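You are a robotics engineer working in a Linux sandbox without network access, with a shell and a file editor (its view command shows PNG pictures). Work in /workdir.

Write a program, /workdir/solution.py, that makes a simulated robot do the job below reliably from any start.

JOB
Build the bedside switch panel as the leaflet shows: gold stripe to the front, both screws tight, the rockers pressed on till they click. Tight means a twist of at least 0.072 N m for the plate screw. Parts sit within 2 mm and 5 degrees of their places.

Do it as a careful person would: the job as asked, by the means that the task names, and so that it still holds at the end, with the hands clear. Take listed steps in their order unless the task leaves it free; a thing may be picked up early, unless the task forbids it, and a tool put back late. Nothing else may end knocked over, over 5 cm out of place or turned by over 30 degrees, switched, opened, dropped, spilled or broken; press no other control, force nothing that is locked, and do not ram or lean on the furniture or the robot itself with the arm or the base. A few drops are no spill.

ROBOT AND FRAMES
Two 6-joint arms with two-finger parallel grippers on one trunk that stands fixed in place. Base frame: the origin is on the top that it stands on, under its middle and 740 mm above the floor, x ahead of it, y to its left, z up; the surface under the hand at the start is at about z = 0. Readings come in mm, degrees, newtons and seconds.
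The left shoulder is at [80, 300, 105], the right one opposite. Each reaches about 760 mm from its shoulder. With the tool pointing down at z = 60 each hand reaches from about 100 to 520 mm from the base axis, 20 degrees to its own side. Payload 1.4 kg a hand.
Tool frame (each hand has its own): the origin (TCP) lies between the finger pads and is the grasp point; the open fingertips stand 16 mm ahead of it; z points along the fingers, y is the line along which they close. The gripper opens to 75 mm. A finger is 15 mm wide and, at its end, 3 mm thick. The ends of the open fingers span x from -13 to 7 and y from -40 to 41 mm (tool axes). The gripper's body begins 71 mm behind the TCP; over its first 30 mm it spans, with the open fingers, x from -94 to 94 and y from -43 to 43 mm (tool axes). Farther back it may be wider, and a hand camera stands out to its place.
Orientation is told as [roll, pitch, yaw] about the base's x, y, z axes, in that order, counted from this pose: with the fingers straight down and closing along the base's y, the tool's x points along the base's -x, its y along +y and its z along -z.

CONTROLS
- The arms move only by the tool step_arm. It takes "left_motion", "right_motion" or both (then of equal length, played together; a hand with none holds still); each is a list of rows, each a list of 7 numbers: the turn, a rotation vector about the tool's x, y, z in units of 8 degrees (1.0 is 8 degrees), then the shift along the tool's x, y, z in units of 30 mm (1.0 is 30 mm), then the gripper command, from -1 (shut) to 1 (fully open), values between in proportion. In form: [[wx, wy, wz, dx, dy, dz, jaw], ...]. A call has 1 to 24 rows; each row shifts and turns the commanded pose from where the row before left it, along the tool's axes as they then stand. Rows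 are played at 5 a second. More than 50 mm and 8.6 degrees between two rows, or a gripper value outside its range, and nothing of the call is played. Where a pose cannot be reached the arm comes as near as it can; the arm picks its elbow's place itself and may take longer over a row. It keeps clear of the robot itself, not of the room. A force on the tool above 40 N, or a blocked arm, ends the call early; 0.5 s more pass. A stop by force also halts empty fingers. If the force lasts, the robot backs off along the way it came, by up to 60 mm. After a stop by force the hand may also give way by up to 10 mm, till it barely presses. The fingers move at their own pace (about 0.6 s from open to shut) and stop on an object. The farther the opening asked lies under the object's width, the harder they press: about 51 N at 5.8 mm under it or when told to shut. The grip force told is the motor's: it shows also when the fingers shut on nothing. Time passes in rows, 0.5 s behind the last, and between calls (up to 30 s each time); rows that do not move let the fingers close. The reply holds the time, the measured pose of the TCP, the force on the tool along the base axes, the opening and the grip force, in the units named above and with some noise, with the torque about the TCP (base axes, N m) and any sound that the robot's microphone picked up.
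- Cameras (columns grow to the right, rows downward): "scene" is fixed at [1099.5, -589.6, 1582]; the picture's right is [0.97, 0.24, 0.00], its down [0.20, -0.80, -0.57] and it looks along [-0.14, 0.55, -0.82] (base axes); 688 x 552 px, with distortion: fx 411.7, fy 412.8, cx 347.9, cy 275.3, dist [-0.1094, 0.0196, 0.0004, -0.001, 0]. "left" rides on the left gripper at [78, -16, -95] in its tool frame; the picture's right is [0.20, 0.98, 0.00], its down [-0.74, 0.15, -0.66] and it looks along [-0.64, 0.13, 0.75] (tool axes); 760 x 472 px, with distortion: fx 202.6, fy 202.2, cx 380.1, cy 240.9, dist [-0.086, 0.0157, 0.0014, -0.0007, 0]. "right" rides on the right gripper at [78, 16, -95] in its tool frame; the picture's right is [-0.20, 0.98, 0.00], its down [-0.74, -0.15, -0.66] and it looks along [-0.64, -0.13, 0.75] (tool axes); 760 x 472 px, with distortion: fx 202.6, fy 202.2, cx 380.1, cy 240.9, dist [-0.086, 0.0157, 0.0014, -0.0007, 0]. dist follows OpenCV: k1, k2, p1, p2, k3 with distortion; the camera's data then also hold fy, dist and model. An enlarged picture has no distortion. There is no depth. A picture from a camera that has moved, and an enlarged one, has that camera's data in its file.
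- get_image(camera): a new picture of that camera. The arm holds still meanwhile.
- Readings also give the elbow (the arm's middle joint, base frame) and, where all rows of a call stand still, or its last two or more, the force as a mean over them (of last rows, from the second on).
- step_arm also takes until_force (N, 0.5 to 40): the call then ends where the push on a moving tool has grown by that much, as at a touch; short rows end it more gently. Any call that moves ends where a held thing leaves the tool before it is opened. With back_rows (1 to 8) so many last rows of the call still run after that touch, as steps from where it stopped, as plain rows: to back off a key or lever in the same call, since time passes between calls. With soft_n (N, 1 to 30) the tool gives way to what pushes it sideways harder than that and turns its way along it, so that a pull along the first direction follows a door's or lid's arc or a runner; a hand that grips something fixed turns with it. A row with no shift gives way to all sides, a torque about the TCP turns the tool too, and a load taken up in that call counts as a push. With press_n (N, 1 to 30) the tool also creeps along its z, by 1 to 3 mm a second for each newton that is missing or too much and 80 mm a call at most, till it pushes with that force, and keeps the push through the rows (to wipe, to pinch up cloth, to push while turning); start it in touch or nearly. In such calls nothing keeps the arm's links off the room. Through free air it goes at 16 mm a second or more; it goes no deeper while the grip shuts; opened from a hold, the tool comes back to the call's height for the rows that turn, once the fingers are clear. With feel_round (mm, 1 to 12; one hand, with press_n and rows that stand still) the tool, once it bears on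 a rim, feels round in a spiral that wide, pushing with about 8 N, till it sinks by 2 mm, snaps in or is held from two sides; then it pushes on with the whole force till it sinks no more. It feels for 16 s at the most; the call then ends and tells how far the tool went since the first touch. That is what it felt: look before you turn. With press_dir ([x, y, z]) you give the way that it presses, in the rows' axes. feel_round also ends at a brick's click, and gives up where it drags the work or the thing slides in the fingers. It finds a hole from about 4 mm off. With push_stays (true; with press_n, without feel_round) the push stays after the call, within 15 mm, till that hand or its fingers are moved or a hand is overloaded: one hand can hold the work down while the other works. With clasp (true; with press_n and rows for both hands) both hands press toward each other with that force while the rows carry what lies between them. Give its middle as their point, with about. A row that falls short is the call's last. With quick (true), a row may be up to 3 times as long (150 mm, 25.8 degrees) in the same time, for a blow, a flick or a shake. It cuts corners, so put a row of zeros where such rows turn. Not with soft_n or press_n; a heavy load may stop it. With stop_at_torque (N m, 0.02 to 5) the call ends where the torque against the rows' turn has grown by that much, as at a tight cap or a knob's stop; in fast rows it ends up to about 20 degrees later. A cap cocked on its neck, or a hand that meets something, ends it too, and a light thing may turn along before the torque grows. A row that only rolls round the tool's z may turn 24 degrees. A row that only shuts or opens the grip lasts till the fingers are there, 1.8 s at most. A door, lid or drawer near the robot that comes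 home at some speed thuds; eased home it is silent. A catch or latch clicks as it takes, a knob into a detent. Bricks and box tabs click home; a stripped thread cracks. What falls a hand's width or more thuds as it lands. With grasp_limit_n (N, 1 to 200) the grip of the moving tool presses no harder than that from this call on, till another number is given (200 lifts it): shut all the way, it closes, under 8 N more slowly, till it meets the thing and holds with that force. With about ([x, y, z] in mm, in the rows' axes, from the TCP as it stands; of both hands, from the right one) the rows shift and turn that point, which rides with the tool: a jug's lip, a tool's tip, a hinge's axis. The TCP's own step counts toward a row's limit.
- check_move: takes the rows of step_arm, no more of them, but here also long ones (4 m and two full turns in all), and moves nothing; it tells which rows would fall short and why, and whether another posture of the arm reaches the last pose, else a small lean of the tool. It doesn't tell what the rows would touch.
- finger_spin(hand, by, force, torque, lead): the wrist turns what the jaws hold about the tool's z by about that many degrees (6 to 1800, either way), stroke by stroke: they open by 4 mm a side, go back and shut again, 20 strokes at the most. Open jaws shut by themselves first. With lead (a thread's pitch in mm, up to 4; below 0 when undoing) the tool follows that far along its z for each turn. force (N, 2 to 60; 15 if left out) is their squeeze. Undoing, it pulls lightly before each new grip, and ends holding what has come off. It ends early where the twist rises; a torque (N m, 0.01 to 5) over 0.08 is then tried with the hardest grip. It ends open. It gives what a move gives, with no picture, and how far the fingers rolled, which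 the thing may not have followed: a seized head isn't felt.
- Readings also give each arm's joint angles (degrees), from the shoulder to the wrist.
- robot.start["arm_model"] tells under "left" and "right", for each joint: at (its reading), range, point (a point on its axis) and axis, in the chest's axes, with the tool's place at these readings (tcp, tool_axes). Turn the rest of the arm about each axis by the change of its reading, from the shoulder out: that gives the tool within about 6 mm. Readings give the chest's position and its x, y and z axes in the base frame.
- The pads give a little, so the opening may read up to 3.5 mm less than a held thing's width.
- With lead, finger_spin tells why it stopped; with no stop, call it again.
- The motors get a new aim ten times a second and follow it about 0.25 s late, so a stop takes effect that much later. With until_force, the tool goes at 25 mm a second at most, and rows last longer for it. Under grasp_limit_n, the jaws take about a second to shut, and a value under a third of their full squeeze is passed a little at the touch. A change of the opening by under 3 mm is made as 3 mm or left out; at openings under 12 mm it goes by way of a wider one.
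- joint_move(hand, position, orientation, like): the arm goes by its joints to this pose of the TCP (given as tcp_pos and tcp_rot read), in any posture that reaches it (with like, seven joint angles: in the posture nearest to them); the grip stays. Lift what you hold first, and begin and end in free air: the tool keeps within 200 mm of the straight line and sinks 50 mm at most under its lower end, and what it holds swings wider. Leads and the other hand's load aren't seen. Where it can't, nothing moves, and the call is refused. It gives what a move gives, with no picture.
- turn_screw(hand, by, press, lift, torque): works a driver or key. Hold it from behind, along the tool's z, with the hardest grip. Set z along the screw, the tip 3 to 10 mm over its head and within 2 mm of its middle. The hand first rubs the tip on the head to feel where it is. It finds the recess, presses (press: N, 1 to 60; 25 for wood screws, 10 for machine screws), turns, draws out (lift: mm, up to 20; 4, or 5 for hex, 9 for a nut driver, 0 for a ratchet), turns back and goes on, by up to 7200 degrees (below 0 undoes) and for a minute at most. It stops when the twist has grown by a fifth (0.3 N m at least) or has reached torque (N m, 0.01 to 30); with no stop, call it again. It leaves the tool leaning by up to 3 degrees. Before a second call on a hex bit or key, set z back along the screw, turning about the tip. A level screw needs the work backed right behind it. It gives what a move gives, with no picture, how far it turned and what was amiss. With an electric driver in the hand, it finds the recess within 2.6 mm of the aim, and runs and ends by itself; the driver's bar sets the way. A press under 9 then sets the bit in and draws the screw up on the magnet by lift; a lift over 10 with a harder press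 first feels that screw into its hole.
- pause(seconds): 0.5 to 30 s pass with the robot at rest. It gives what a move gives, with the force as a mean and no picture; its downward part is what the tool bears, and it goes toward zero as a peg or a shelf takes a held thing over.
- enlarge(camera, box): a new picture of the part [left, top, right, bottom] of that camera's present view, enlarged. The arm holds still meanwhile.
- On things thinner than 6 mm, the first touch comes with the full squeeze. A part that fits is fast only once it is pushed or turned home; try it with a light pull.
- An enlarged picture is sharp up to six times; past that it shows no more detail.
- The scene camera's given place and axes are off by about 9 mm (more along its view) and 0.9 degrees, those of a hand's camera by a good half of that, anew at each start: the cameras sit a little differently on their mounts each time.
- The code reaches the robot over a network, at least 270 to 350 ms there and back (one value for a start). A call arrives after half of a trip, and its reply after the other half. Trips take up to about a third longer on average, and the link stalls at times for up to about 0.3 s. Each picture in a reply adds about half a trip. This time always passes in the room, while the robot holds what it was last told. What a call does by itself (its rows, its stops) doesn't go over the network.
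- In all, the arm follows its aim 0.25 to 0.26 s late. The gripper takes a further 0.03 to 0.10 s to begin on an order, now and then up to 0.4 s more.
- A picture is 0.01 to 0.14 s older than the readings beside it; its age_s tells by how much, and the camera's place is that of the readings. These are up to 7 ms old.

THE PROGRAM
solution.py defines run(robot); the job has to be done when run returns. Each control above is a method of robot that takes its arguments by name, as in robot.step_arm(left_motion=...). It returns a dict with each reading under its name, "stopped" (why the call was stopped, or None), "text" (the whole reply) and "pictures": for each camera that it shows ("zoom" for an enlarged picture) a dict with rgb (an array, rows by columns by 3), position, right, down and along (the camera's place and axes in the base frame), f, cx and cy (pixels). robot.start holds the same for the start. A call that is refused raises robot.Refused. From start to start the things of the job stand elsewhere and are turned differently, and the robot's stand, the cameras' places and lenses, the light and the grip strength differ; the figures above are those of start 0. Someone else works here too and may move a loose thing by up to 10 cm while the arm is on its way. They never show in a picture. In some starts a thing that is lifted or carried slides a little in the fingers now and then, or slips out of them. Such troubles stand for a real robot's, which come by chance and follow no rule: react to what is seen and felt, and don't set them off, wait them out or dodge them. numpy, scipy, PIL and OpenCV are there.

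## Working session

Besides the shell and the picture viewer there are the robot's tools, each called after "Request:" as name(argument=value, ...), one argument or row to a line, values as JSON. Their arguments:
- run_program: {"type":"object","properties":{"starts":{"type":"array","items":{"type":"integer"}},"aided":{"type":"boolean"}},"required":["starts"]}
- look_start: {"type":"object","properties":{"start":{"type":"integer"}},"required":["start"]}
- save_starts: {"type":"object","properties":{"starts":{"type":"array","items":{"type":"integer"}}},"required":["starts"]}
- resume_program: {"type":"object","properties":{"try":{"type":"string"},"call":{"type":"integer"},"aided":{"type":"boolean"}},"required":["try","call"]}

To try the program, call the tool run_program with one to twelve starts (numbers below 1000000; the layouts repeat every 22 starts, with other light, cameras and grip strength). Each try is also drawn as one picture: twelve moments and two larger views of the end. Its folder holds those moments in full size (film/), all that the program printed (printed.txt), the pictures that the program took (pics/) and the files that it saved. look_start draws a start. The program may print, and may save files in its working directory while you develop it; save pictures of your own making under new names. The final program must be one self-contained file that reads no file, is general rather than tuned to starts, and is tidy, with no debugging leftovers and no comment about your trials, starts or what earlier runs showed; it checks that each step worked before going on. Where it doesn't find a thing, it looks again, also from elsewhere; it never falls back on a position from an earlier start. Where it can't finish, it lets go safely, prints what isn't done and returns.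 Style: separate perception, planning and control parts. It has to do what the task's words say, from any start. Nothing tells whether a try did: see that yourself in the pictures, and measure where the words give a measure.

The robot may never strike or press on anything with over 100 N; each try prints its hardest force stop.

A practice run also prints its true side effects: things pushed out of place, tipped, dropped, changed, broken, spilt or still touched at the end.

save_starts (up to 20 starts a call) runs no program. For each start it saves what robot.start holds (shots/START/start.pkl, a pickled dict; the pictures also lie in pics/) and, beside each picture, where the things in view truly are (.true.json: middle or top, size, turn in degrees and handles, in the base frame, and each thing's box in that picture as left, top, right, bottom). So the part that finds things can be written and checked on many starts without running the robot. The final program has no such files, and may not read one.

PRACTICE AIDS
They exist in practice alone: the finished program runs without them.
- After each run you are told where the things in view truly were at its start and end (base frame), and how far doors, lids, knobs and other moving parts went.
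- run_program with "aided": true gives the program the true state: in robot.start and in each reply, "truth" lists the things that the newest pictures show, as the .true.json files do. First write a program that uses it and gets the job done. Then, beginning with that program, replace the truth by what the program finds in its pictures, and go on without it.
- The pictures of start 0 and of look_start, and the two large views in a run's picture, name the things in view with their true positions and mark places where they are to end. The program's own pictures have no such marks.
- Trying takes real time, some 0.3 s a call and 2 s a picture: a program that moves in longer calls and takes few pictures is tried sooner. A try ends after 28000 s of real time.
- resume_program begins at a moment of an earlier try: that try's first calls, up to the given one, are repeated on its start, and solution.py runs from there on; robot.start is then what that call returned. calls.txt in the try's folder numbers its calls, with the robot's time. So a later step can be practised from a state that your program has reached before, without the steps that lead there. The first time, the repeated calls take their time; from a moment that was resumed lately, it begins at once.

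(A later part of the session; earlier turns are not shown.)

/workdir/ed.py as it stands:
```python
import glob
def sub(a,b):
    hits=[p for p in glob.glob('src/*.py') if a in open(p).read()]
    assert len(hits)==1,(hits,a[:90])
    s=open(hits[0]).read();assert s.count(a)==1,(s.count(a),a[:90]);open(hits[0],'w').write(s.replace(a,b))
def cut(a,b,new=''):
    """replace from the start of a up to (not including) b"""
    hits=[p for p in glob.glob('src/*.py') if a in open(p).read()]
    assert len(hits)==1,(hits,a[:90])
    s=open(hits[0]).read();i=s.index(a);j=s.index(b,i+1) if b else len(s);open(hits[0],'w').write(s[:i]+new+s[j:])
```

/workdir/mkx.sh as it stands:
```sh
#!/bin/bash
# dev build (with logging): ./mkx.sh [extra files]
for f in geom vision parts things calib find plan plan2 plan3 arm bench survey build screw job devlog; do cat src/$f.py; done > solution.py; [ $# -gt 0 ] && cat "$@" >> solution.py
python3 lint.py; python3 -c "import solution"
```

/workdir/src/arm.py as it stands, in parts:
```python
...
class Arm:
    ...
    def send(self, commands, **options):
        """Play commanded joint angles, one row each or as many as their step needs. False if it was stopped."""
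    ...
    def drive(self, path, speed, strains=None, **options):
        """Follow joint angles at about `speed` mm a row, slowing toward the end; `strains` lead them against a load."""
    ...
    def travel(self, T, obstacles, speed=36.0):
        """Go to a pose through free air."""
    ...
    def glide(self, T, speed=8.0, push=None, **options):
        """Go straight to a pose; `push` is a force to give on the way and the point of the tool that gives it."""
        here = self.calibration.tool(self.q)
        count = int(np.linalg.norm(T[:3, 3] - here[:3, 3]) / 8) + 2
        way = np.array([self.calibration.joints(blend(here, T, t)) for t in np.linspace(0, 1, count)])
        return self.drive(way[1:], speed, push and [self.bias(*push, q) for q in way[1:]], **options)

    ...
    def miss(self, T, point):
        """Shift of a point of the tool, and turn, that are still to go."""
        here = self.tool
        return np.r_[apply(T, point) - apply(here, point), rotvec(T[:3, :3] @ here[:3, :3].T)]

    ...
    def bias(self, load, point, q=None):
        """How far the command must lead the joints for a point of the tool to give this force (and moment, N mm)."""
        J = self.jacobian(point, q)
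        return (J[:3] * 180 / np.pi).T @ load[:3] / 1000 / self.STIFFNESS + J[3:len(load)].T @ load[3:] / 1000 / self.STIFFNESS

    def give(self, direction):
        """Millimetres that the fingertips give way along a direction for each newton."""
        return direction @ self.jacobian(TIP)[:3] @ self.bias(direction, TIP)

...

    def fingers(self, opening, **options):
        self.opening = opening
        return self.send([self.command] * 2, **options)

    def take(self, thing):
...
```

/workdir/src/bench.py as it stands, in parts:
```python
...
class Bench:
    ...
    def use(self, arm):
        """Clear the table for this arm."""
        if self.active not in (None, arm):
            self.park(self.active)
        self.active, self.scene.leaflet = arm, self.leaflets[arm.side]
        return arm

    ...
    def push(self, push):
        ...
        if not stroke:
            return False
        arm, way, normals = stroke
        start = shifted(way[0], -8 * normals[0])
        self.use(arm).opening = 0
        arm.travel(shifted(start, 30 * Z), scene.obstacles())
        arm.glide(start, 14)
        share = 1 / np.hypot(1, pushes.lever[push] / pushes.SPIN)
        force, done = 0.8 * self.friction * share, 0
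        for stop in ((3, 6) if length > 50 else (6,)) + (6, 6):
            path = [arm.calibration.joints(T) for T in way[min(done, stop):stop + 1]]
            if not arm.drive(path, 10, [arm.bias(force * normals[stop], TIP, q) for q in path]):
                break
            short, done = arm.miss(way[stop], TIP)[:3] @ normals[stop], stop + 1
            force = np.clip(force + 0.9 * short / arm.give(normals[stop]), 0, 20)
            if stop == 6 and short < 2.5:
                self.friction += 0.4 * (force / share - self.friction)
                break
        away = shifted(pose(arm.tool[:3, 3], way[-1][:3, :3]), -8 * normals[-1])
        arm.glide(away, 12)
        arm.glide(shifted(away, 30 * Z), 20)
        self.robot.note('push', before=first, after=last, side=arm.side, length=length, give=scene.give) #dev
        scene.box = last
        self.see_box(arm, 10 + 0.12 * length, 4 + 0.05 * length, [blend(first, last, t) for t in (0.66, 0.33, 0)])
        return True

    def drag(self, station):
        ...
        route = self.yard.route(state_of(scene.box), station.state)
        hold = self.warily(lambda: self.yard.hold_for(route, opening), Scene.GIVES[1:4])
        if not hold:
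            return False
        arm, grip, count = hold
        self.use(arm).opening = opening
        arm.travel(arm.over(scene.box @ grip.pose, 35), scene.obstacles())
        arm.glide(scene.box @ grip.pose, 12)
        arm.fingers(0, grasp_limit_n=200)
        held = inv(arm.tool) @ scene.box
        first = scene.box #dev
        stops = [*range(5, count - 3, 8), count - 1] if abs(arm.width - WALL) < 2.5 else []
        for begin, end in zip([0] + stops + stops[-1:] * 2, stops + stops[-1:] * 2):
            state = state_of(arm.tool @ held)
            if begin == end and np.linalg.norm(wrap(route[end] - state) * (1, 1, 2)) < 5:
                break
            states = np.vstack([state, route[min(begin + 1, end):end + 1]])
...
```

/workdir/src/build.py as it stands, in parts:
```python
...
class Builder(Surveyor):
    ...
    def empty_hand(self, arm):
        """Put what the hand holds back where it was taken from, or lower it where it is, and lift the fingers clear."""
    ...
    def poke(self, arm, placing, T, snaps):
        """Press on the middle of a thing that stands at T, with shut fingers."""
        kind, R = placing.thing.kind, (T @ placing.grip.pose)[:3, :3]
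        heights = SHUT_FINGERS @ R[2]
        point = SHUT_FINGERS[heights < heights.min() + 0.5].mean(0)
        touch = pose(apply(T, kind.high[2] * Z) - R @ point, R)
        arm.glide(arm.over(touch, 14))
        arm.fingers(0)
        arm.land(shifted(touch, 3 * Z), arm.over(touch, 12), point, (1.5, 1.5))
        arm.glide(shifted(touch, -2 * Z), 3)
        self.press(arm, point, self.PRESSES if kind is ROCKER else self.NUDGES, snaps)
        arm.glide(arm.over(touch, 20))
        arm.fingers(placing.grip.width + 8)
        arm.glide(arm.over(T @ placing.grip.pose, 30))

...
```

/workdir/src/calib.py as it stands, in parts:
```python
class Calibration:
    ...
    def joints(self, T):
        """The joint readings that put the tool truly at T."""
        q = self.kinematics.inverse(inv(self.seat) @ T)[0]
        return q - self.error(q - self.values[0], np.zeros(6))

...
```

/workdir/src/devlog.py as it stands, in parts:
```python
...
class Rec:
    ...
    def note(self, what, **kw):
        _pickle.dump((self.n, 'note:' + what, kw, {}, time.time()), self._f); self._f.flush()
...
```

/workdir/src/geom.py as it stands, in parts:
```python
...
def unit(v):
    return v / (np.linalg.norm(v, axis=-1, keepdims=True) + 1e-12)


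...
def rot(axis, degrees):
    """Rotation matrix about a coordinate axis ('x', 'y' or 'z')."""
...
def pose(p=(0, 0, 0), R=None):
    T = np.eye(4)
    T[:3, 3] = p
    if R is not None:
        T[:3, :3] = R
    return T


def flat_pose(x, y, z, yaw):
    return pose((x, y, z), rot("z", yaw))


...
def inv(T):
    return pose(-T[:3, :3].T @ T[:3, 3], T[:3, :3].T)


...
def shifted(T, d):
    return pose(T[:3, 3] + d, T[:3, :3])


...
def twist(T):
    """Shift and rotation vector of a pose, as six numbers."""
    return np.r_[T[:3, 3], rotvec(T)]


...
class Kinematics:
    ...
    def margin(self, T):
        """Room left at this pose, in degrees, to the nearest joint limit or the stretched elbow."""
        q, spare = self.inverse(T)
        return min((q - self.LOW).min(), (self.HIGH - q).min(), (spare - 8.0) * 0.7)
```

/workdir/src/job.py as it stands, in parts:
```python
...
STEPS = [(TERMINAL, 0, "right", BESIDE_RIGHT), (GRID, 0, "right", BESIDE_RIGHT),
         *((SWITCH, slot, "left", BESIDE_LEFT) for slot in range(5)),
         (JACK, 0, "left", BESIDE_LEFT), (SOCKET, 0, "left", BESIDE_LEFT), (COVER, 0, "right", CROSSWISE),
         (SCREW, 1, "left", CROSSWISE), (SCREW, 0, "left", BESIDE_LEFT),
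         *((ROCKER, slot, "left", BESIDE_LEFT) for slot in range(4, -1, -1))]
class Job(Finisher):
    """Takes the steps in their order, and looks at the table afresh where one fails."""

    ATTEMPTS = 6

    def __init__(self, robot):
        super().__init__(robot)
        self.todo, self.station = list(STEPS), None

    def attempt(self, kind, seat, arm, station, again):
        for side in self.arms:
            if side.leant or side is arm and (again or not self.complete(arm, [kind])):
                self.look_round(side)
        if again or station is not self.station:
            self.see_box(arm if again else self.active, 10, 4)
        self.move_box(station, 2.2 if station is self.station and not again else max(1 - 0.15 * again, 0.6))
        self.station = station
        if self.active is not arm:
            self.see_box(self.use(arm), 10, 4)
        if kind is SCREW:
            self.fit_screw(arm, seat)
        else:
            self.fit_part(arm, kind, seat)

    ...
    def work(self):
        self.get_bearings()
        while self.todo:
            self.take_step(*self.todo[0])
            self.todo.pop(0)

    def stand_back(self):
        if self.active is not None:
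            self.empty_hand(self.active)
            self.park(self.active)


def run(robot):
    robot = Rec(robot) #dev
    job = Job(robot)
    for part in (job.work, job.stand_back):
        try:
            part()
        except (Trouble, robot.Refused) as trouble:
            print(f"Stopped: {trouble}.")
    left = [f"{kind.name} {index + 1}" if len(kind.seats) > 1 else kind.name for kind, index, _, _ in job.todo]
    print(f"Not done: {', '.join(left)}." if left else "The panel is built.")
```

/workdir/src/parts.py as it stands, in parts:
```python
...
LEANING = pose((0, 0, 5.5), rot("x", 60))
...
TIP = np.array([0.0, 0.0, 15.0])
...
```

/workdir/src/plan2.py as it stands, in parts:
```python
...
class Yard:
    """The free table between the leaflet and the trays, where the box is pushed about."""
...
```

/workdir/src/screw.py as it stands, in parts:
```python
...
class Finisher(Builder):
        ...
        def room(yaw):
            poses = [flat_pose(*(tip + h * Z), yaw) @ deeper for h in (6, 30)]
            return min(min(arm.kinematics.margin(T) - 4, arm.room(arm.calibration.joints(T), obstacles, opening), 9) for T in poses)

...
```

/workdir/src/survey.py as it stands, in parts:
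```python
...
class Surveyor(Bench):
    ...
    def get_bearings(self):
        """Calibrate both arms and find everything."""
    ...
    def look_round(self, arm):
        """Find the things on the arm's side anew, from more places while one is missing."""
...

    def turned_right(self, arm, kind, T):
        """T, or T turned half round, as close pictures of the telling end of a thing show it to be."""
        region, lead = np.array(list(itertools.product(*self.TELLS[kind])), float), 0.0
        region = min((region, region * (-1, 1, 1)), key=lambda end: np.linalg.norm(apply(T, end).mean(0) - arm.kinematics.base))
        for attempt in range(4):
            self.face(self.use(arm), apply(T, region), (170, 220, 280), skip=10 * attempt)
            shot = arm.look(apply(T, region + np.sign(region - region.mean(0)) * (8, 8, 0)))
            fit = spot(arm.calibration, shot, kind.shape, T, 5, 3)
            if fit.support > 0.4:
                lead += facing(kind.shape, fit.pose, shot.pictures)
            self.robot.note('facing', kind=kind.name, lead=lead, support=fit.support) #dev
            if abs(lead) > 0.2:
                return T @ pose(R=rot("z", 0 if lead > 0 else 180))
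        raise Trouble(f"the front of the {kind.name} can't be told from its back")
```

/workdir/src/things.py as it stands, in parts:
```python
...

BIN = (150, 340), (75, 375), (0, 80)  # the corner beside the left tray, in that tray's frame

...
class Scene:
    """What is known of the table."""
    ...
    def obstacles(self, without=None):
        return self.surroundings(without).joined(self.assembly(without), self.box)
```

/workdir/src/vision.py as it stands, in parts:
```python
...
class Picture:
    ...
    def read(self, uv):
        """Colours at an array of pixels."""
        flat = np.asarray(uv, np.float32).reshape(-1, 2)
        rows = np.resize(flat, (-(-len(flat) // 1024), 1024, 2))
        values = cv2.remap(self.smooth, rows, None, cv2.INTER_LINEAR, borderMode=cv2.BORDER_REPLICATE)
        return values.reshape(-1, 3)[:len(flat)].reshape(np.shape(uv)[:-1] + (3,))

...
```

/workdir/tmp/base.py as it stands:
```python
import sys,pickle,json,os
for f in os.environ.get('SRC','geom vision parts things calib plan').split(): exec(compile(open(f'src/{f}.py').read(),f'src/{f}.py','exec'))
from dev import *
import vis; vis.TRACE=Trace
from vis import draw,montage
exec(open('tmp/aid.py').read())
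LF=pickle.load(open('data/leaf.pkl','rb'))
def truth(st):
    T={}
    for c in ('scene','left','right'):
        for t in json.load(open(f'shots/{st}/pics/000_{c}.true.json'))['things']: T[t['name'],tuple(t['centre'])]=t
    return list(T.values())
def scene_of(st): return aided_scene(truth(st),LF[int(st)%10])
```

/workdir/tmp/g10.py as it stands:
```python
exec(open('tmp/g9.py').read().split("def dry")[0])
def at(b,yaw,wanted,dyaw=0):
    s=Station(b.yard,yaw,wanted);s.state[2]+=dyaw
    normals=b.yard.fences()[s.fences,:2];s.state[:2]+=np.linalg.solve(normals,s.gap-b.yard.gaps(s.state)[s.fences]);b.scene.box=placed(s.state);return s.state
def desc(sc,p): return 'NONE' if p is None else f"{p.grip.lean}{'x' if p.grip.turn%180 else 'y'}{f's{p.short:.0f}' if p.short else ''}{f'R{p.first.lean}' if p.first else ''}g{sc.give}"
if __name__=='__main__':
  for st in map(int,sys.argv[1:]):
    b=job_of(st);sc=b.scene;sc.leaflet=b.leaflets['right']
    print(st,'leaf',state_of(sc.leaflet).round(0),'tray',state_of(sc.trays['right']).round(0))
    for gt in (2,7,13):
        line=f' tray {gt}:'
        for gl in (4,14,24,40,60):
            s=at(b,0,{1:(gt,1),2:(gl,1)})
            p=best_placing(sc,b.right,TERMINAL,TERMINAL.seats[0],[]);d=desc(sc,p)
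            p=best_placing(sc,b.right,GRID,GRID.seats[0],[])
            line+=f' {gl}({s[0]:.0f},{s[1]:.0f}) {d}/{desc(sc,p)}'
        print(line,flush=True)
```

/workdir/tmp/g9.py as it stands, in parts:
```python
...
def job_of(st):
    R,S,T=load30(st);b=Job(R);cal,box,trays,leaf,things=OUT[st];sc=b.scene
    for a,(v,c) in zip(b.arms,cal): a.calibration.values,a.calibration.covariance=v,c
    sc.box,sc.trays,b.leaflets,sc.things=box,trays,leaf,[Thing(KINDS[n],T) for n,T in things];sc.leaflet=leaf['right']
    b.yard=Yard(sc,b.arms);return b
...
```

```bash
cd /workdir && cat > tmp/g13.py <<'E'
exec(open('tmp/g10.py').read().split("if __name__")[0])
b=job_of(19);sc=b.scene
def pinch(k,s,a):
    z=np.array([-k*np.sin(np.radians(a)),-np.cos(np.radians(a)),0]);x=np.array([-k*np.cos(np.radians(a)),np.sin(np.radians(a)),0])
    return pose((k*206,s,-3),np.c_[x,np.cross(z,x),z])
for fx in (297,317):
  for arm in b.arms[:1]:
    k=arm.kinematics.sign
    for s in (110,140,170):
      for a in (50,60,70,80):
        line=f'{fx} {arm.side} s{s} a{a}:'
        for y in (-45,-12,22,45):
            sc.leaflet=flat_pose(fx,y,0,90);sc.give=-5
            T=sc.leaflet@LEANING@pinch(k,s,a);q=arm.calibration.joints(T)
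            T2=T@pose(-35*Z)
            line+=f' {arm.kinematics.margin(T):.0f},{arm.kinematics.margin(T2):.0f}/{arm.room(q,sc.obstacles(),40):.0f},{arm.room(arm.calibration.joints(T2),sc.obstacles(),40):.0f}'
        print(line,q.round(0))
E
./py tmp/g13.py; sed -n 95,180p src/geom.py
```

```text
297 left s110 a50: 17,24/-7,12 22,24/-7,12 28,15/-7,12 24,11/-7,12 [-36.  -6. 143.  62.  37.  33.]
297 left s110 a60: 18,24/11,13 24,20/11,13 25,10/11,13 18,6/11,13 [-36.   8. 139.  69.  33.  19.]
297 left s110 a70: 15,18/11,14 18,12/11,14 15,4/11,14 9,-0/11,5 [-35.  21. 134.  78.  30.   4.]
297 left s110 a80: 8,11/7,12 13,2/7,12 3,-4/7,-13 -1,-7/-7,-24 [-32.  34. 129.  89.  30. -12.]
297 left s140 a50: 20,25/-7,12 25,12/-7,12 19,4/-7,12 13,1/-7,12 [-38. -11. 141.  73.  38.  28.]
297 left s140 a60: 20,21/11,13 24,9/11,13 14,1/11,13 8,-3/11,13 [-38.   2. 138.  79.  34.  15.]
297 left s140 a70: 15,15/11,14 19,3/11,14 7,-3/11,14 1,-7/11,14 [-37.  15. 135.  86.  32.   2.]
297 left s140 a80: 8,4/11,15 6,-4/11,15 -3,-9/11,10 -6,-12/11,-1 [-35.  27. 132.  94.  32. -13.]
297 left s170 a50: 25,13/-7,12 19,0/-7,12 7,-6/-7,12 2,-9/-7,12 [-42. -15. 138.  84.  39.  24.]
297 left s170 a60: 24,9/11,13 15,-3/11,13 3,-8/11,13 -2,-11/11,13 [-41.  -3. 137.  88.  36.  11.]
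297 left s170 a70: 15,4/11,14 8,-6/11,14 -2,-11/11,14 -7,-14/11,14 [-40.   9. 136.  94.  35.  -1.]
297 left s170 a80: 9,-4/11,15 -2,-11/11,15 -9,-15/11,15 -12,-17/11,15 [-37.  21. 134. 100.  34. -14.]
317 left s110 a50: 20,26/-7,12 25,30/-7,12 31,20/-7,12 29,15/-7,12 [-32.  -3. 141.  58.  36.  39.]
317 left s110 a60: 21,24/11,13 24,24/11,13 26,13/11,13 21,8/11,13 [-33.  10. 136.  66.  31.  24.]
317 left s110 a70: 15,17/11,14 17,14/11,14 17,5/11,14 10,0/11,5 [-32.  23. 130.  77.  28.   8.]
317 left s110 a80: 7,12/7,5 13,1/5,-3 2,-5/-6,-11 -2,-9/-6,-24 [-30.  36. 125.  90.  27. -10.]
317 left s140 a50: 22,29/-7,12 27,19/-7,12 25,9/-7,12 18,5/-7,12 [-35.  -9. 139.  68.  37.  35.]
317 left s140 a60: 23,24/11,13 24,13/11,13 18,4/11,13 11,-0/11,13 [-35.   4. 135.  75.  32.  21.]
317 left s140 a70: 15,18/11,14 18,6/11,14 9,-2/11,14 3,-6/11,14 [-34.  17. 132.  84.  30.   5.]
317 left s140 a80: 8,5/11,15 7,-4/11,13 -3,-10/9,10 -7,-13/11,-1 [-32.  29. 128.  95.  29. -11.]
317 left s170 a50: 26,20/-7,12 26,7/-7,12 13,-1/-7,12 8,-5/-7,12 [-37. -13. 136.  79.  37.  30.]
317 left s170 a60: 24,16/11,13 21,3/11,13 8,-5/11,13 2,-8/11,13 [-37.  -1. 134.  85.  34.  17.]
317 left s170 a70: 15,9/11,14 13,-3/11,14 0,-10/11,14 -5,-13/11,14 [-36.  11. 132.  92.  32.   3.]
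317 left s170 a80: 8,-3/11,15 -1,-10/11,15 -9,-15/11,15 -13,-18/11,15 [-34.  23. 130. 100.  31. -12.]
def blend(A, B, t):
    """The pose at fraction t of the straight way from A to B."""
    turn = rotvec(A[:3, :3].T @ B[:3, :3])
    return pose(A[:3, 3] + t * (B[:3, 3] - A[:3, 3]), A[:3, :3] @ from_rotvec(t * turn))


def spread(a, b, step):
    count = int(np.ceil(np.linalg.norm(np.subtract(b, a)) / step)) + 1
    return np.linspace(a, b, max(count, 2))


def reading_pose(position, angles):
    return pose(position, rot("z", angles[2]) @ rot("y", angles[1]) @ rot("x", angles[0]) @ DOWN)


def reading_angles(T):
    return Rotation.from_matrix(T[:3, :3] @ DOWN).as_euler("xyz", degrees=True)


class Kinematics:
    """One arm: base turn, shoulder, elbow, wrist pitch, wrist swing and tool roll."""

    LOW = np.array([-148.0, -88.0, 2.0, -88.0, 2.0, -118.0])
    HIGH = np.array([173.0, 118.0, 175.0, 88.0, 178.0, 118.0])
    MASSES = np.array([0.0, 1.5, 1.0, 0.35, 0.0, 0.7])
    SHOULDER = (20.0, 105.0)
    UPPER, FORE, WRIST, HAND, OFFSET = 264.0, (245.0, 60.0), 74.0, 166.3, 44.0

    def __init__(self, side):
        self.sign = 1.0 if side == "left" else -1.0
        self.base = np.array([60.0, 300.0 * self.sign, 0.0])

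    def frames(self, q):
        """Point and axis of each joint, and the tool's pose."""
        s = self.sign
        R1 = rot("z", -s * q[0])
        R2 = R1 @ rot("y", q[1])
        R3 = R2 @ rot("y", q[2] - 90)
        R4 = R3 @ rot("y", q[3] - 90)
        R5 = R4 @ rot("x", s * (q[4] - 90))
        R6 = R5 @ rot("z", s * q[5])
        p2 = self.base + R1 @ [self.SHOULDER[0], 0, self.SHOULDER[1]]
        p3 = p2 + R2[:, 2] * self.UPPER
        p4 = p3 + R3 @ [self.FORE[0], 0, self.FORE[1]]
        p5 = p4 - R4[:, 2] * self.WRIST
        tcp = p5 + R6 @ [-self.OFFSET, 0, -self.HAND]
        points = np.array([self.base, p2, p3, p4, p5, p5])
        axes = np.array([-s * R1[:, 2], R1[:, 1], R1[:, 1], R1[:, 1], s * R4[:, 0], s * R5[:, 2]])
        return points, axes, pose(tcp, R6 @ DOWN)

    def forward(self, q):
        return self.frames(q)[2]

    def gravity(self, q):
        """Rough torque of the links' weight on each joint, in N m."""
        points, axes, tool = self.frames(q)
        centres = np.array([points[1], (points[1] + 2 * points[2]) / 3, (points[2] + 2 * points[3]) / 3,
                            points[4], points[4], apply(tool, (-38, 0, -100))])
        pulls = np.cumsum((self.MASSES[:, None] * centres)[::-1], 0)[::-1] - np.cumsum(self.MASSES[::-1])[::-1, None] * points
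        return dot(np.cross(pulls, (0, 0, -0.00981)), axes)

    def inverse(self, T):
        """Joint angles (elbow up) and the reach left over in mm, negative when out of reach."""
        s = self.sign
        x, z = T[:3, 0], T[:3, 2]
        p5 = T[:3, 3] - self.OFFSET * x - self.HAND * z - self.base
        heading = np.arctan2(p5[1], p5[0])
        out = np.array([np.cos(heading), np.sin(heading), 0.0])
        side = np.array([-out[1], out[0], 0.0])
        lean = np.arctan2(z @ out, -z[2])
        swing = np.arcsin(np.clip(z @ side, -1, 1))
        axis5 = np.cos(lean) * out + [0, 0, np.sin(lean)]
        roll = np.arctan2(np.cross(axis5, -x) @ -z, axis5 @ -x)
        r = p5 @ out - self.WRIST * np.sin(lean) - self.SHOULDER[0]
        h = p5[2] + self.WRIST * np.cos(lean) - self.SHOULDER[1]
        fore, span = np.hypot(*self.FORE), np.hypot(r, h)
        bend = np.arccos(np.clip((span ** 2 - self.UPPER ** 2 - fore ** 2) / (2 * self.UPPER * fore), -1, 1))
        q2 = np.arctan2(r, h) - np.arctan2(fore * np.sin(bend), self.UPPER + fore * np.cos(bend))
        q3 = bend + np.arctan2(self.FORE[1], self.FORE[0])
        q = np.degrees([-s * heading, q2, q3, np.pi - lean - q2 - q3, np.pi / 2 + s * swing, s * roll])
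        return q, self.UPPER + fore - span

    def margin(self, T):
        """Room left at this pose, in degrees, to the nearest joint limit or the stretched elbow."""
        q, spare = self.inverse(T)
        return min((q - self.LOW).min(), (self.HIGH - q).min(), (spare - 8.0) * 0.7)
```

```bash
cd /workdir && cat > tmp/e1.py <<'E'
from ed import *
cut('''        force, done = 0.8 * self.friction * share, 0
''','''        away = shifted(pose(arm.tool''','''        felt = arm.shove(way, normals, 0.8 * self.friction * share, length > 50)
        if felt is not None:
            self.friction += 0.4 * (felt / share - self.friction)
''')
sub('''    def fingers(self, opening, **options):
        self.opening = opening
        return self.send([self.command] * 2, **options)
''','''    def shove(self, way, directions, force, halt):
        """Take the fingertips through seven poses against a drag of about this force, halting halfway if asked.
        Returns the drag as felt, or None if they did not get there."""
        done = 0
        for stop in (3,) * halt + (6, 6, 6):
            path = [self.calibration.joints(T) for T in way[min(done, stop):stop + 1]]
            if not self.drive(path, 10, [self.bias(force * directions[stop], TIP, q) for q in path]):
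                break
            short, done = self.miss(way[stop], TIP)[:3] @ directions[stop], stop + 1
            force = np.clip(force + 0.9 * short / self.give(directions[stop]), 0, 20)
            if stop == 6 and short < 2.5:
                return force
        return None

    def fingers(self, opening):
        self.opening = opening
        self.send([self.command] * 2)
''')
sub('''    def turned_right(self''','''    def slide_leaflet(self, arm, y):
        """Pinch the leaflet's side edge and slide it along its foot till its middle is at about this y."""
        scene, opening = self.scene, 40
        self.use(arm).opening, scene.give = opening, Scene.GIVES[0]
        grip, shift = scene.leaflet @ edge_grip(arm.kinematics.sign), (y - scene.leaflet[1, 3]) * scene.leaflet[:3, 0]
        arm.travel(grip @ pose(-30 * Z), scene.obstacles())
        arm.glide(grip, 12)
        arm.fingers(0)
        start = arm.tool
        if 1.5 < arm.width < 9:
            felt = arm.shove([shifted(start, t * shift) for t in np.linspace(0, 1, 7)], [unit(shift)] * 7, 4.0, True)
            arm.glide(arm.tool)
            self.robot.note('slide', width=arm.width, felt=felt, shift=shift, made=twist(inv(start) @ arm.tool), before=scene.leaflet) #dev
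        made = unit(shift) * (unit(shift) @ (arm.tool - start)[:3, 3])
        self.leaflets = {side: shifted(T, made) for side, T in self.leaflets.items()}
        arm.fingers(opening)
        arm.glide(shifted(grip, made) @ pose(-30 * Z), 12)
        self.look_round(arm)
        self.yard = Yard(scene, self.arms)

    def turned_right(self''')
sub("felt = arm.shove([shifted(start","felt = \\\n            arm.shove([shifted(start")
sub("            felt = \\\n","            felt = \\ #dev\n") if 0 else None
sub("            felt = \\\n            arm.shove([shifted(start, t * shift) for t in np.linspace(0, 1, 7)], [unit(shift)] * 7, 4.0, True)\n","            arm.shove([shifted(start, t * shift) for t in np.linspace(0, 1, 7)], [unit(shift)] * 7, 4.0, True)\n            felt = np.linalg.norm(arm.strain) / np.linalg.norm(arm.bias(unit(shift), TIP)) #dev\n")
sub('''BIN = (150, 340)''','''def edge_grip(side):
    """The tool's pose, in the leaflet's frame, that pinches its left (1) or right (-1) edge from above and beside."""
    return LEANING @ pose((206 * side, 110, -3), rot("z", -59 * side) @ rot("x", 90) @ rot("z", 90 + 90 * side))


BIN = (150, 340)''')
sub('''        if again or station is not self.station:
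''','''        if again < 3 and (self.leaflets[arm.side][1, 3] - self.ELBOW_ROOM[arm.side]) * arm.kinematics.sign > 11:
            self.slide_leaflet(arm, self.ELBOW_ROOM[arm.side])
        if again or station is not self.station:
''')
sub('''    ATTEMPTS = 6
''','''    ATTEMPTS = 6
    ELBOW_ROOM = {"right": 24, "left": -18}  # the y at which the leaflet is out of that arm's way
''')
sub('''        self.todo, self.station = list(STEPS), None
''','''        self.todo, self.station, self.leaflet_home = list(STEPS), None, None
''')
sub('''        self.get_bearings()
        while''','''        self.get_bearings()
        self.leaflet_home = self.leaflets["left"][1, 3]
        while''')
sub('''    def stand_back(self):
        if self.active is not None:
            self.empty_hand(self.active)
''','''    def put_leaflet_back(self):
        for attempt in range(3):
            if self.leaflet_home is not None and abs(self.leaflets["left"][1, 3] - self.leaflet_home) > 22:
                self.slide_leaflet(self.left, self.leaflet_home)

    def stand_back(self):
        if self.active is not None:
            self.empty_hand(self.active)
''')
sub("for part in (job.work, job.stand_back):","for part in (job.work, job.put_leaflet_back, job.stand_back):")
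import glob,re
for f in glob.glob('src/*.py'):
    s=open(f).read();open(f,'w').write(s.replace('arm.fingers(0, grasp_limit_n=200)','arm.fingers(0)'))
E
./py tmp/e1.py; cat > tmp/g13.py <<'E'
exec(open('tmp/g10.py').read().split("if __name__")[0])
b=job_of(19);sc=b.scene
def pinch(k,s,a):
    z=np.array([-k*np.sin(np.radians(a)),-np.cos(np.radians(a)),0]);x=np.array([-k*np.cos(np.radians(a)),np.sin(np.radians(a)),0])
    return pose((k*206,s,-3),np.c_[x,np.cross(z,x),z])
for k in (1,-1): print((inv(LEANING)@edge_grip(k)).round(2)[:3],pinch(k,110,59).round(2)[:3],sep='\n')
E
./py tmp/g13.py; cat src/devlog.py; cat mk.sh
```

```text
[[ -0.52  -0.    -0.86 206.  ]
 [  0.86   0.    -0.52 110.  ]
 [  0.    -1.     0.    -3.  ]]
[[ -0.52  -0.    -0.86 206.  ]
 [  0.86   0.    -0.52 110.  ]
 [  0.    -1.     0.    -3.  ]]
[[   0.52   -0.      0.86 -206.  ]
 [   0.86   -0.     -0.52  110.  ]
 [  -0.      1.      0.     -3.  ]]
[[   0.52   -0.      0.86 -206.  ]
 [   0.86    0.     -0.52  110.  ]
 [   0.      1.      0.     -3.  ]]

import pickle as _pickle, os as _os
class Rec:
    """dev: wraps the robot and records all replies"""
    def __init__(self, robot):
        self._r = robot; self.start = robot.start; self.Refused = robot.Refused; self.n = 0
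        self._f = open('rec.pkl', 'wb'); self._save('start', {}, robot.start)
    def _save(self, name, kw, r):
        d = dict(r)
        if d.get('pictures'):
            d['pictures'] = {c: {k: (cv2.imencode('.png', v, [cv2.IMWRITE_PNG_COMPRESSION, 1])[1] if k == 'rgb' else v) for k, v in p.items()} for c, p in d['pictures'].items()}
        _pickle.dump((self.n, name, kw, d, time.time()), self._f); self._f.flush()
    def note(self, what, **kw):
        _pickle.dump((self.n, 'note:' + what, kw, {}, time.time()), self._f); self._f.flush()
    def __getattr__(self, name):
        def call(**kw):
            self.n += 1
            r = self._last = getattr(self._r, name)(**kw)
            self._save(name, kw, r)
            return r
        return call
class _P(_pickle.Pickler):
    def persistent_id(self,o):
        if isinstance(o,Rec): return ('robot',)
        if isinstance(o,Kind): return ('kind',[k for k,v in globals().items() if v is o and k.isupper()][0])
        if isinstance(o,Grip):
            for k,v in globals().items():
                if isinstance(v,Kind) and k.isupper() and o in v.grips: return ('grip',k,v.grips.index(o))
        if isinstance(o,type) and globals().get(o.__name__) is o: return ('class',o.__name__)
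def checkpoint(robot,*state):
    with open(f'ck_{robot.n}.pkl','wb') as f: _P(f).dump(state)
def restore(robot,data):
    import io
    class U(_pickle.Unpickler):
        def persistent_load(self,p):
            return robot if p[0]=='robot' else globals()[p[1]].grips[p[2]] if p[0]=='grip' else globals()[p[1]]
    return U(io.BytesIO(data)).load()
#!/bin/bash
cat "$@" > solution.py
```

```bash
cd /workdir && ./mkx.sh
```

```text
used once: ['__getattr__', '_os', 'checkpoint', 'heapq', 'least_squares', 'on_level', 'persistent_id', 'persistent_load', 'restore', 'tilt_of']
```

Request:
run_program(
  starts=[19],
)

```text
start 19: the program crashed; ended at 29 s after 12 calls; force stops 0; side effects: none; picture: runs/031_start19/film.png
truly, at the start (base frame, mm): wall box middle [499.0, -36.0, 24.0], turned 155.0 degrees; grid frame middle [509.0, -301.0, 17.0], turned 92.0 degrees; switch module middle [563.0, 211.0, 19.0], turned 90.0 degrees; switch module middle [554.0, 415.0, 19.0], turned -104.0 degrees; cover plate middle [397.0, -305.0, 18.0], turned 92.0 degrees; switch module middle [563.0, 315.0, 19.0], turned 90.0 degrees; switch module middle [563.0, 367.0, 19.0], turned 90.0 degrees; switch module middle [556.0, 490.0, 15.0], turned -128.0 degrees; terminal block middle [574.0, -299.0, 14.0], turned 92.0 degrees; telephone jack module middle [400.0, 207.0, 17.0], turned 90.0 degrees; socket module middle [400.0, 270.0, 17.0], turned 90.0 degrees; switch rocker middle [487.0, 211.0, 10.0], turned 90.0 degrees; switch rocker middle [487.0, 419.0, 10.0], turned 90.0 degrees; switch rocker middle [474.0, 262.0, 10.0], turned 35.0 degrees; switch rocker middle [487.0, 315.0, 10.0], turned 90.0 degrees; switch rocker middle [487.0, 367.0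, 10.0], turned 90.0 degrees
truly, at the end (base frame, mm): wall box middle [499.0, -36.0, 24.0], turned 155.0 degrees; grid frame middle [509.0, -301.0, 17.0], turned 92.0 degrees; switch module middle [563.0, 211.0, 19.0], turned 90.0 degrees; switch module middle [554.0, 415.0, 19.0], turned -104.0 degrees; cover plate middle [397.0, -305.0, 18.0], turned 92.0 degrees; switch module middle [563.0, 315.0, 19.0], turned 90.0 degrees; switch module middle [563.0, 367.0, 19.0], turned 90.0 degrees; switch module middle [556.0, 490.0, 15.0], turned -128.0 degrees; terminal block middle [574.0, -299.0, 14.0], turned 92.0 degrees; telephone jack module middle [400.0, 207.0, 17.0], turned 90.0 degrees; socket module middle [400.0, 270.0, 17.0], turned 90.0 degrees; switch rocker middle [487.0, 211.0, 10.0], turned 90.0 degrees; switch rocker middle [487.0, 419.0, 10.0], turned 90.0 degrees; switch rocker middle [474.0, 262.0, 10.0], turned 35.0 degrees; switch rocker middle [487.0, 315.0, 10.0], turned 90.0 degrees; switch rocker middle [487.0, 367.0, 10.0], turned 90.0 degrees
Traceback (most recent call last):
  File "solution.py", line 2694, in run
    part()
    ~~~~^^
  File "solution.py", line 2672, in work
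    self.get_bearings()
    ~~~~~~~~~~~~~~~~~^^
  File "solution.py", line 2036, in get_bearings
    if self.calibrate(arm, shots):
       ~~~~~~~~~~~~~~^^^^^^^^^^^^
  File "solution.py", line 2059, in calibrate
    self.robot.note('find', what='box', fit=fit.pose, support=fit.support) #dev
    ~~~~~~~~~~~~~~~^^^^^^^^^^^^^^^^^^^^^^^^^^^^^^^^^^^^^^^^^^^^^^^^^^^^^^^
TypeError: Rec.note() got multiple values for argument 'what'
```

```bash
cd /workdir && sed -i 's/def note(self, what, \*\*kw):/def note(self, what, \/, **kw):/' src/devlog.py && ./mkx.sh
```

```text
used once: ['__getattr__', '_os', 'checkpoint', 'heapq', 'least_squares', 'on_level', 'persistent_id', 'persistent_load', 'restore', 'tilt_of']
```

Request:
run_program(
  starts=[19],
)

```text
start 19: the program ran to its end; ended at 1146 s after 490 calls; force stops 0; side effects: none; picture: runs/032_start19/film.png
truly, at the start (base frame, mm): wall box middle [499.0, -36.0, 24.0], turned 155.0 degrees; grid frame middle [509.0, -301.0, 17.0], turned 92.0 degrees; switch module middle [563.0, 211.0, 19.0], turned 90.0 degrees; switch module middle [554.0, 415.0, 19.0], turned -104.0 degrees; cover plate middle [397.0, -305.0, 18.0], turned 92.0 degrees; switch module middle [563.0, 315.0, 19.0], turned 90.0 degrees; switch module middle [563.0, 367.0, 19.0], turned 90.0 degrees; switch module middle [556.0, 490.0, 15.0], turned -128.0 degrees; terminal block middle [574.0, -299.0, 14.0], turned 92.0 degrees; telephone jack module middle [400.0, 207.0, 17.0], turned 90.0 degrees; socket module middle [400.0, 270.0, 17.0], turned 90.0 degrees; switch rocker middle [487.0, 211.0, 10.0], turned 90.0 degrees; switch rocker middle [487.0, 419.0, 10.0], turned 90.0 degrees; switch rocker middle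 [474.0, 262.0, 10.0], turned 35.0 degrees; switch rocker middle [487.0, 315.0, 10.0], turned 90.0 degrees; switch rocker middle [487.0, 367.0, 10.0], turned 90.0 degrees
truly, at the end (base frame, mm): wall box middle [456.0, 107.0, 24.0], turned -1.0 degrees; grid frame middle [455.0, 107.0, 43.0], turned -1.0 degrees; switch module middle [368.0, 109.0, 44.0], turned -1.0 degrees; switch module middle [553.0, 414.0, 19.0], turned -108.0 degrees; cover plate middle [397.0, -308.0, 18.0], turned 91.0 degrees; switch module middle [393.0, 108.0, 44.0], turned 179.0 degrees; switch module middle [418.0, 108.0, 44.0], turned 179.0 degrees; switch module middle [556.0, 490.0, 15.0], turned -128.0 degrees; terminal block middle [456.0, 107.0, 16.0], turned 179.0 degrees; telephone jack module middle [400.0, 207.0, 17.0], turned 90.0 degrees; socket module middle [400.0, 270.0, 17.0], turned 90.0 degrees; switch rocker middle [487.0, 211.0, 10.0], turned 90.0 degrees; switch rocker middle [487.0, 419.0, 10.0], turned 90.0 degrees; switch rocker middle [474.0, 262.0, 10.0], turned 35.0 degrees; switch rocker middle [487.0, 315.0, 10.0], turned 90.0 degrees; switch rocker middle [487.0, 367.0, 10.0], turned 90.0 degrees
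te120 gr148 sw238 sw321 sw369 372 switch module: the switch module is not where it was
389 switch module: the switch module is not where it was
406 switch module: the switch module is not where it was
432 switch module: the switch module is not where it was
449 switch module: the switch module is not where it was
466 switch module: the switch module is not where it was
Stopped: the switch module could not be fitted.
Not done: switch module 4, switch module 5, telephone jack module, socket module, cover plate, screw 2, screw 1, switch rocker 5, switch rocker 4, switch rocker 3, switch rocker 2, switch rocker 1.
```

```bash
cd /workdir && cat tmp/a1.py tmp/a2.py; ./py tmp/a1.py 032_start19 0 375 | cut -c1-190
```

```text
import sys,os
os.environ['SRC']='geom vision parts things calib plan plan2 plan3'
exec(open('tmp/base.py').read())
L=load(sys.argv[1]);lo=int(sys.argv[2]) if len(sys.argv)>2 else 0;hi=int(sys.argv[3]) if len(sys.argv)>3 else 99999
only=sys.argv[4].split(',') if len(sys.argv)>4 else None
f=lambda v:' '.join(f'{x:.1f}' for x in v)
for n,name,kw,r,w in L:
    if not lo<=n<=hi: continue
    if name.startswith('note:'):
        name=name[5:]
        if only and name not in only: continue
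        if 'fit' in kw and 'guess' in kw: print(n,name,kw.get('kind','')[:10],'|',f(difference(kw['fit'],kw['guess'])),'| sup',round(kw['support'],2),round(kw['amount']))
        elif name=='choice': print(n,name,kw['kind'],f(kw['grip'][:2]),kw['grip'][2],kw['grip'][3],kw['first'],kw['staging'] is not None and state_of(kw['staging']).round())
        elif name=='insert': print(n,name,kw['short'],' > '.join(f(v if i==0 else v[:3]) for i,v in enumerate(kw['log'])))
        elif name not in('push','drag'): print(n,name,{k:(np.round(v,1).tolist() if isinstance(v,(np.ndarray,float)) else v) for k,v in kw.items()})
    elif 'text' in r and n:
        t=[l for l in r['text'].split('\n') if not l.startswith(('left','right','chest','time','truth','stops so far')) and l.strip()]
        if t and name not in('enlarge','get_image'): print(n,name,' / '.join(t)[:300])
import sys,os
os.environ['SRC']='geom vision parts things calib plan plan2 plan3'
exec(open('tmp/base.py').read())

def overlay(run,ns,cols=3,w=500,out='tmp/m1.png'):
    L=load(run);P={x[0]:x for x in L if x[3].get('pictures')};ims=[]
    for n in ns:
        p=Picture(pic(list(P[n][3]['pictures'].values())[0]));items=[]
        for m,name,kw,r,_ in L:
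            if m==n and name.startswith('note:') and 'camera' in kw:
                p.pose=kw['camera'];p.hidden_by=[(hand_shape(max(kw['width'],0)),kw['tool'])]
                k=KINDS.get(kw.get('kind'))
                if name in('note:sight','note:held','note:check'): items.append((k.shape,kw['fit']))
                elif name=='note:seat':
                    s=Shape().add(BOX.shape)
                    for nm,T in kw['inside']: s.add(KINDS[nm].shape,T)
                    items.append((s,kw['fit']@inv(kw['seat']),[(k.shape,kw['tool']@kw['held'])] if kw.get('held') is not None else []))
                hand=(hand_shape(max(kw['width'],0)),kw['camera']@inv(kw['lens']) if 'lens' in kw else kw['tool'])
        im=draw(p,items,gamma=0.55);cv2.putText(im,str(n),(5,18),0,0.6,(0,255,255),2);ims.append(im)
    cv2.imwrite(out,montage(ims,cols,w))
if __name__=='__main__': overlay(sys.argv[1],[int(a) for a in sys.argv[4:]],int(sys.argv[2]),int(sys.argv[3]))Traceback (most recent call last):
  File "/workdir/tmp/a1.py", line 4, in <module>
    L=load(sys.argv[1]);lo=int(sys.argv[2]) if len(sys.argv)>2 else 0;hi=int(sys.argv[3]) if len(sys.argv)>3 else 99999
  File "/workdir/dev.py", line 6, in load
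    with open(path,'rb') as f:
         ~~~~^^^^^^^^^^^
FileNotFoundError: [Errno 2] No such file or directory: '032_start19'
```

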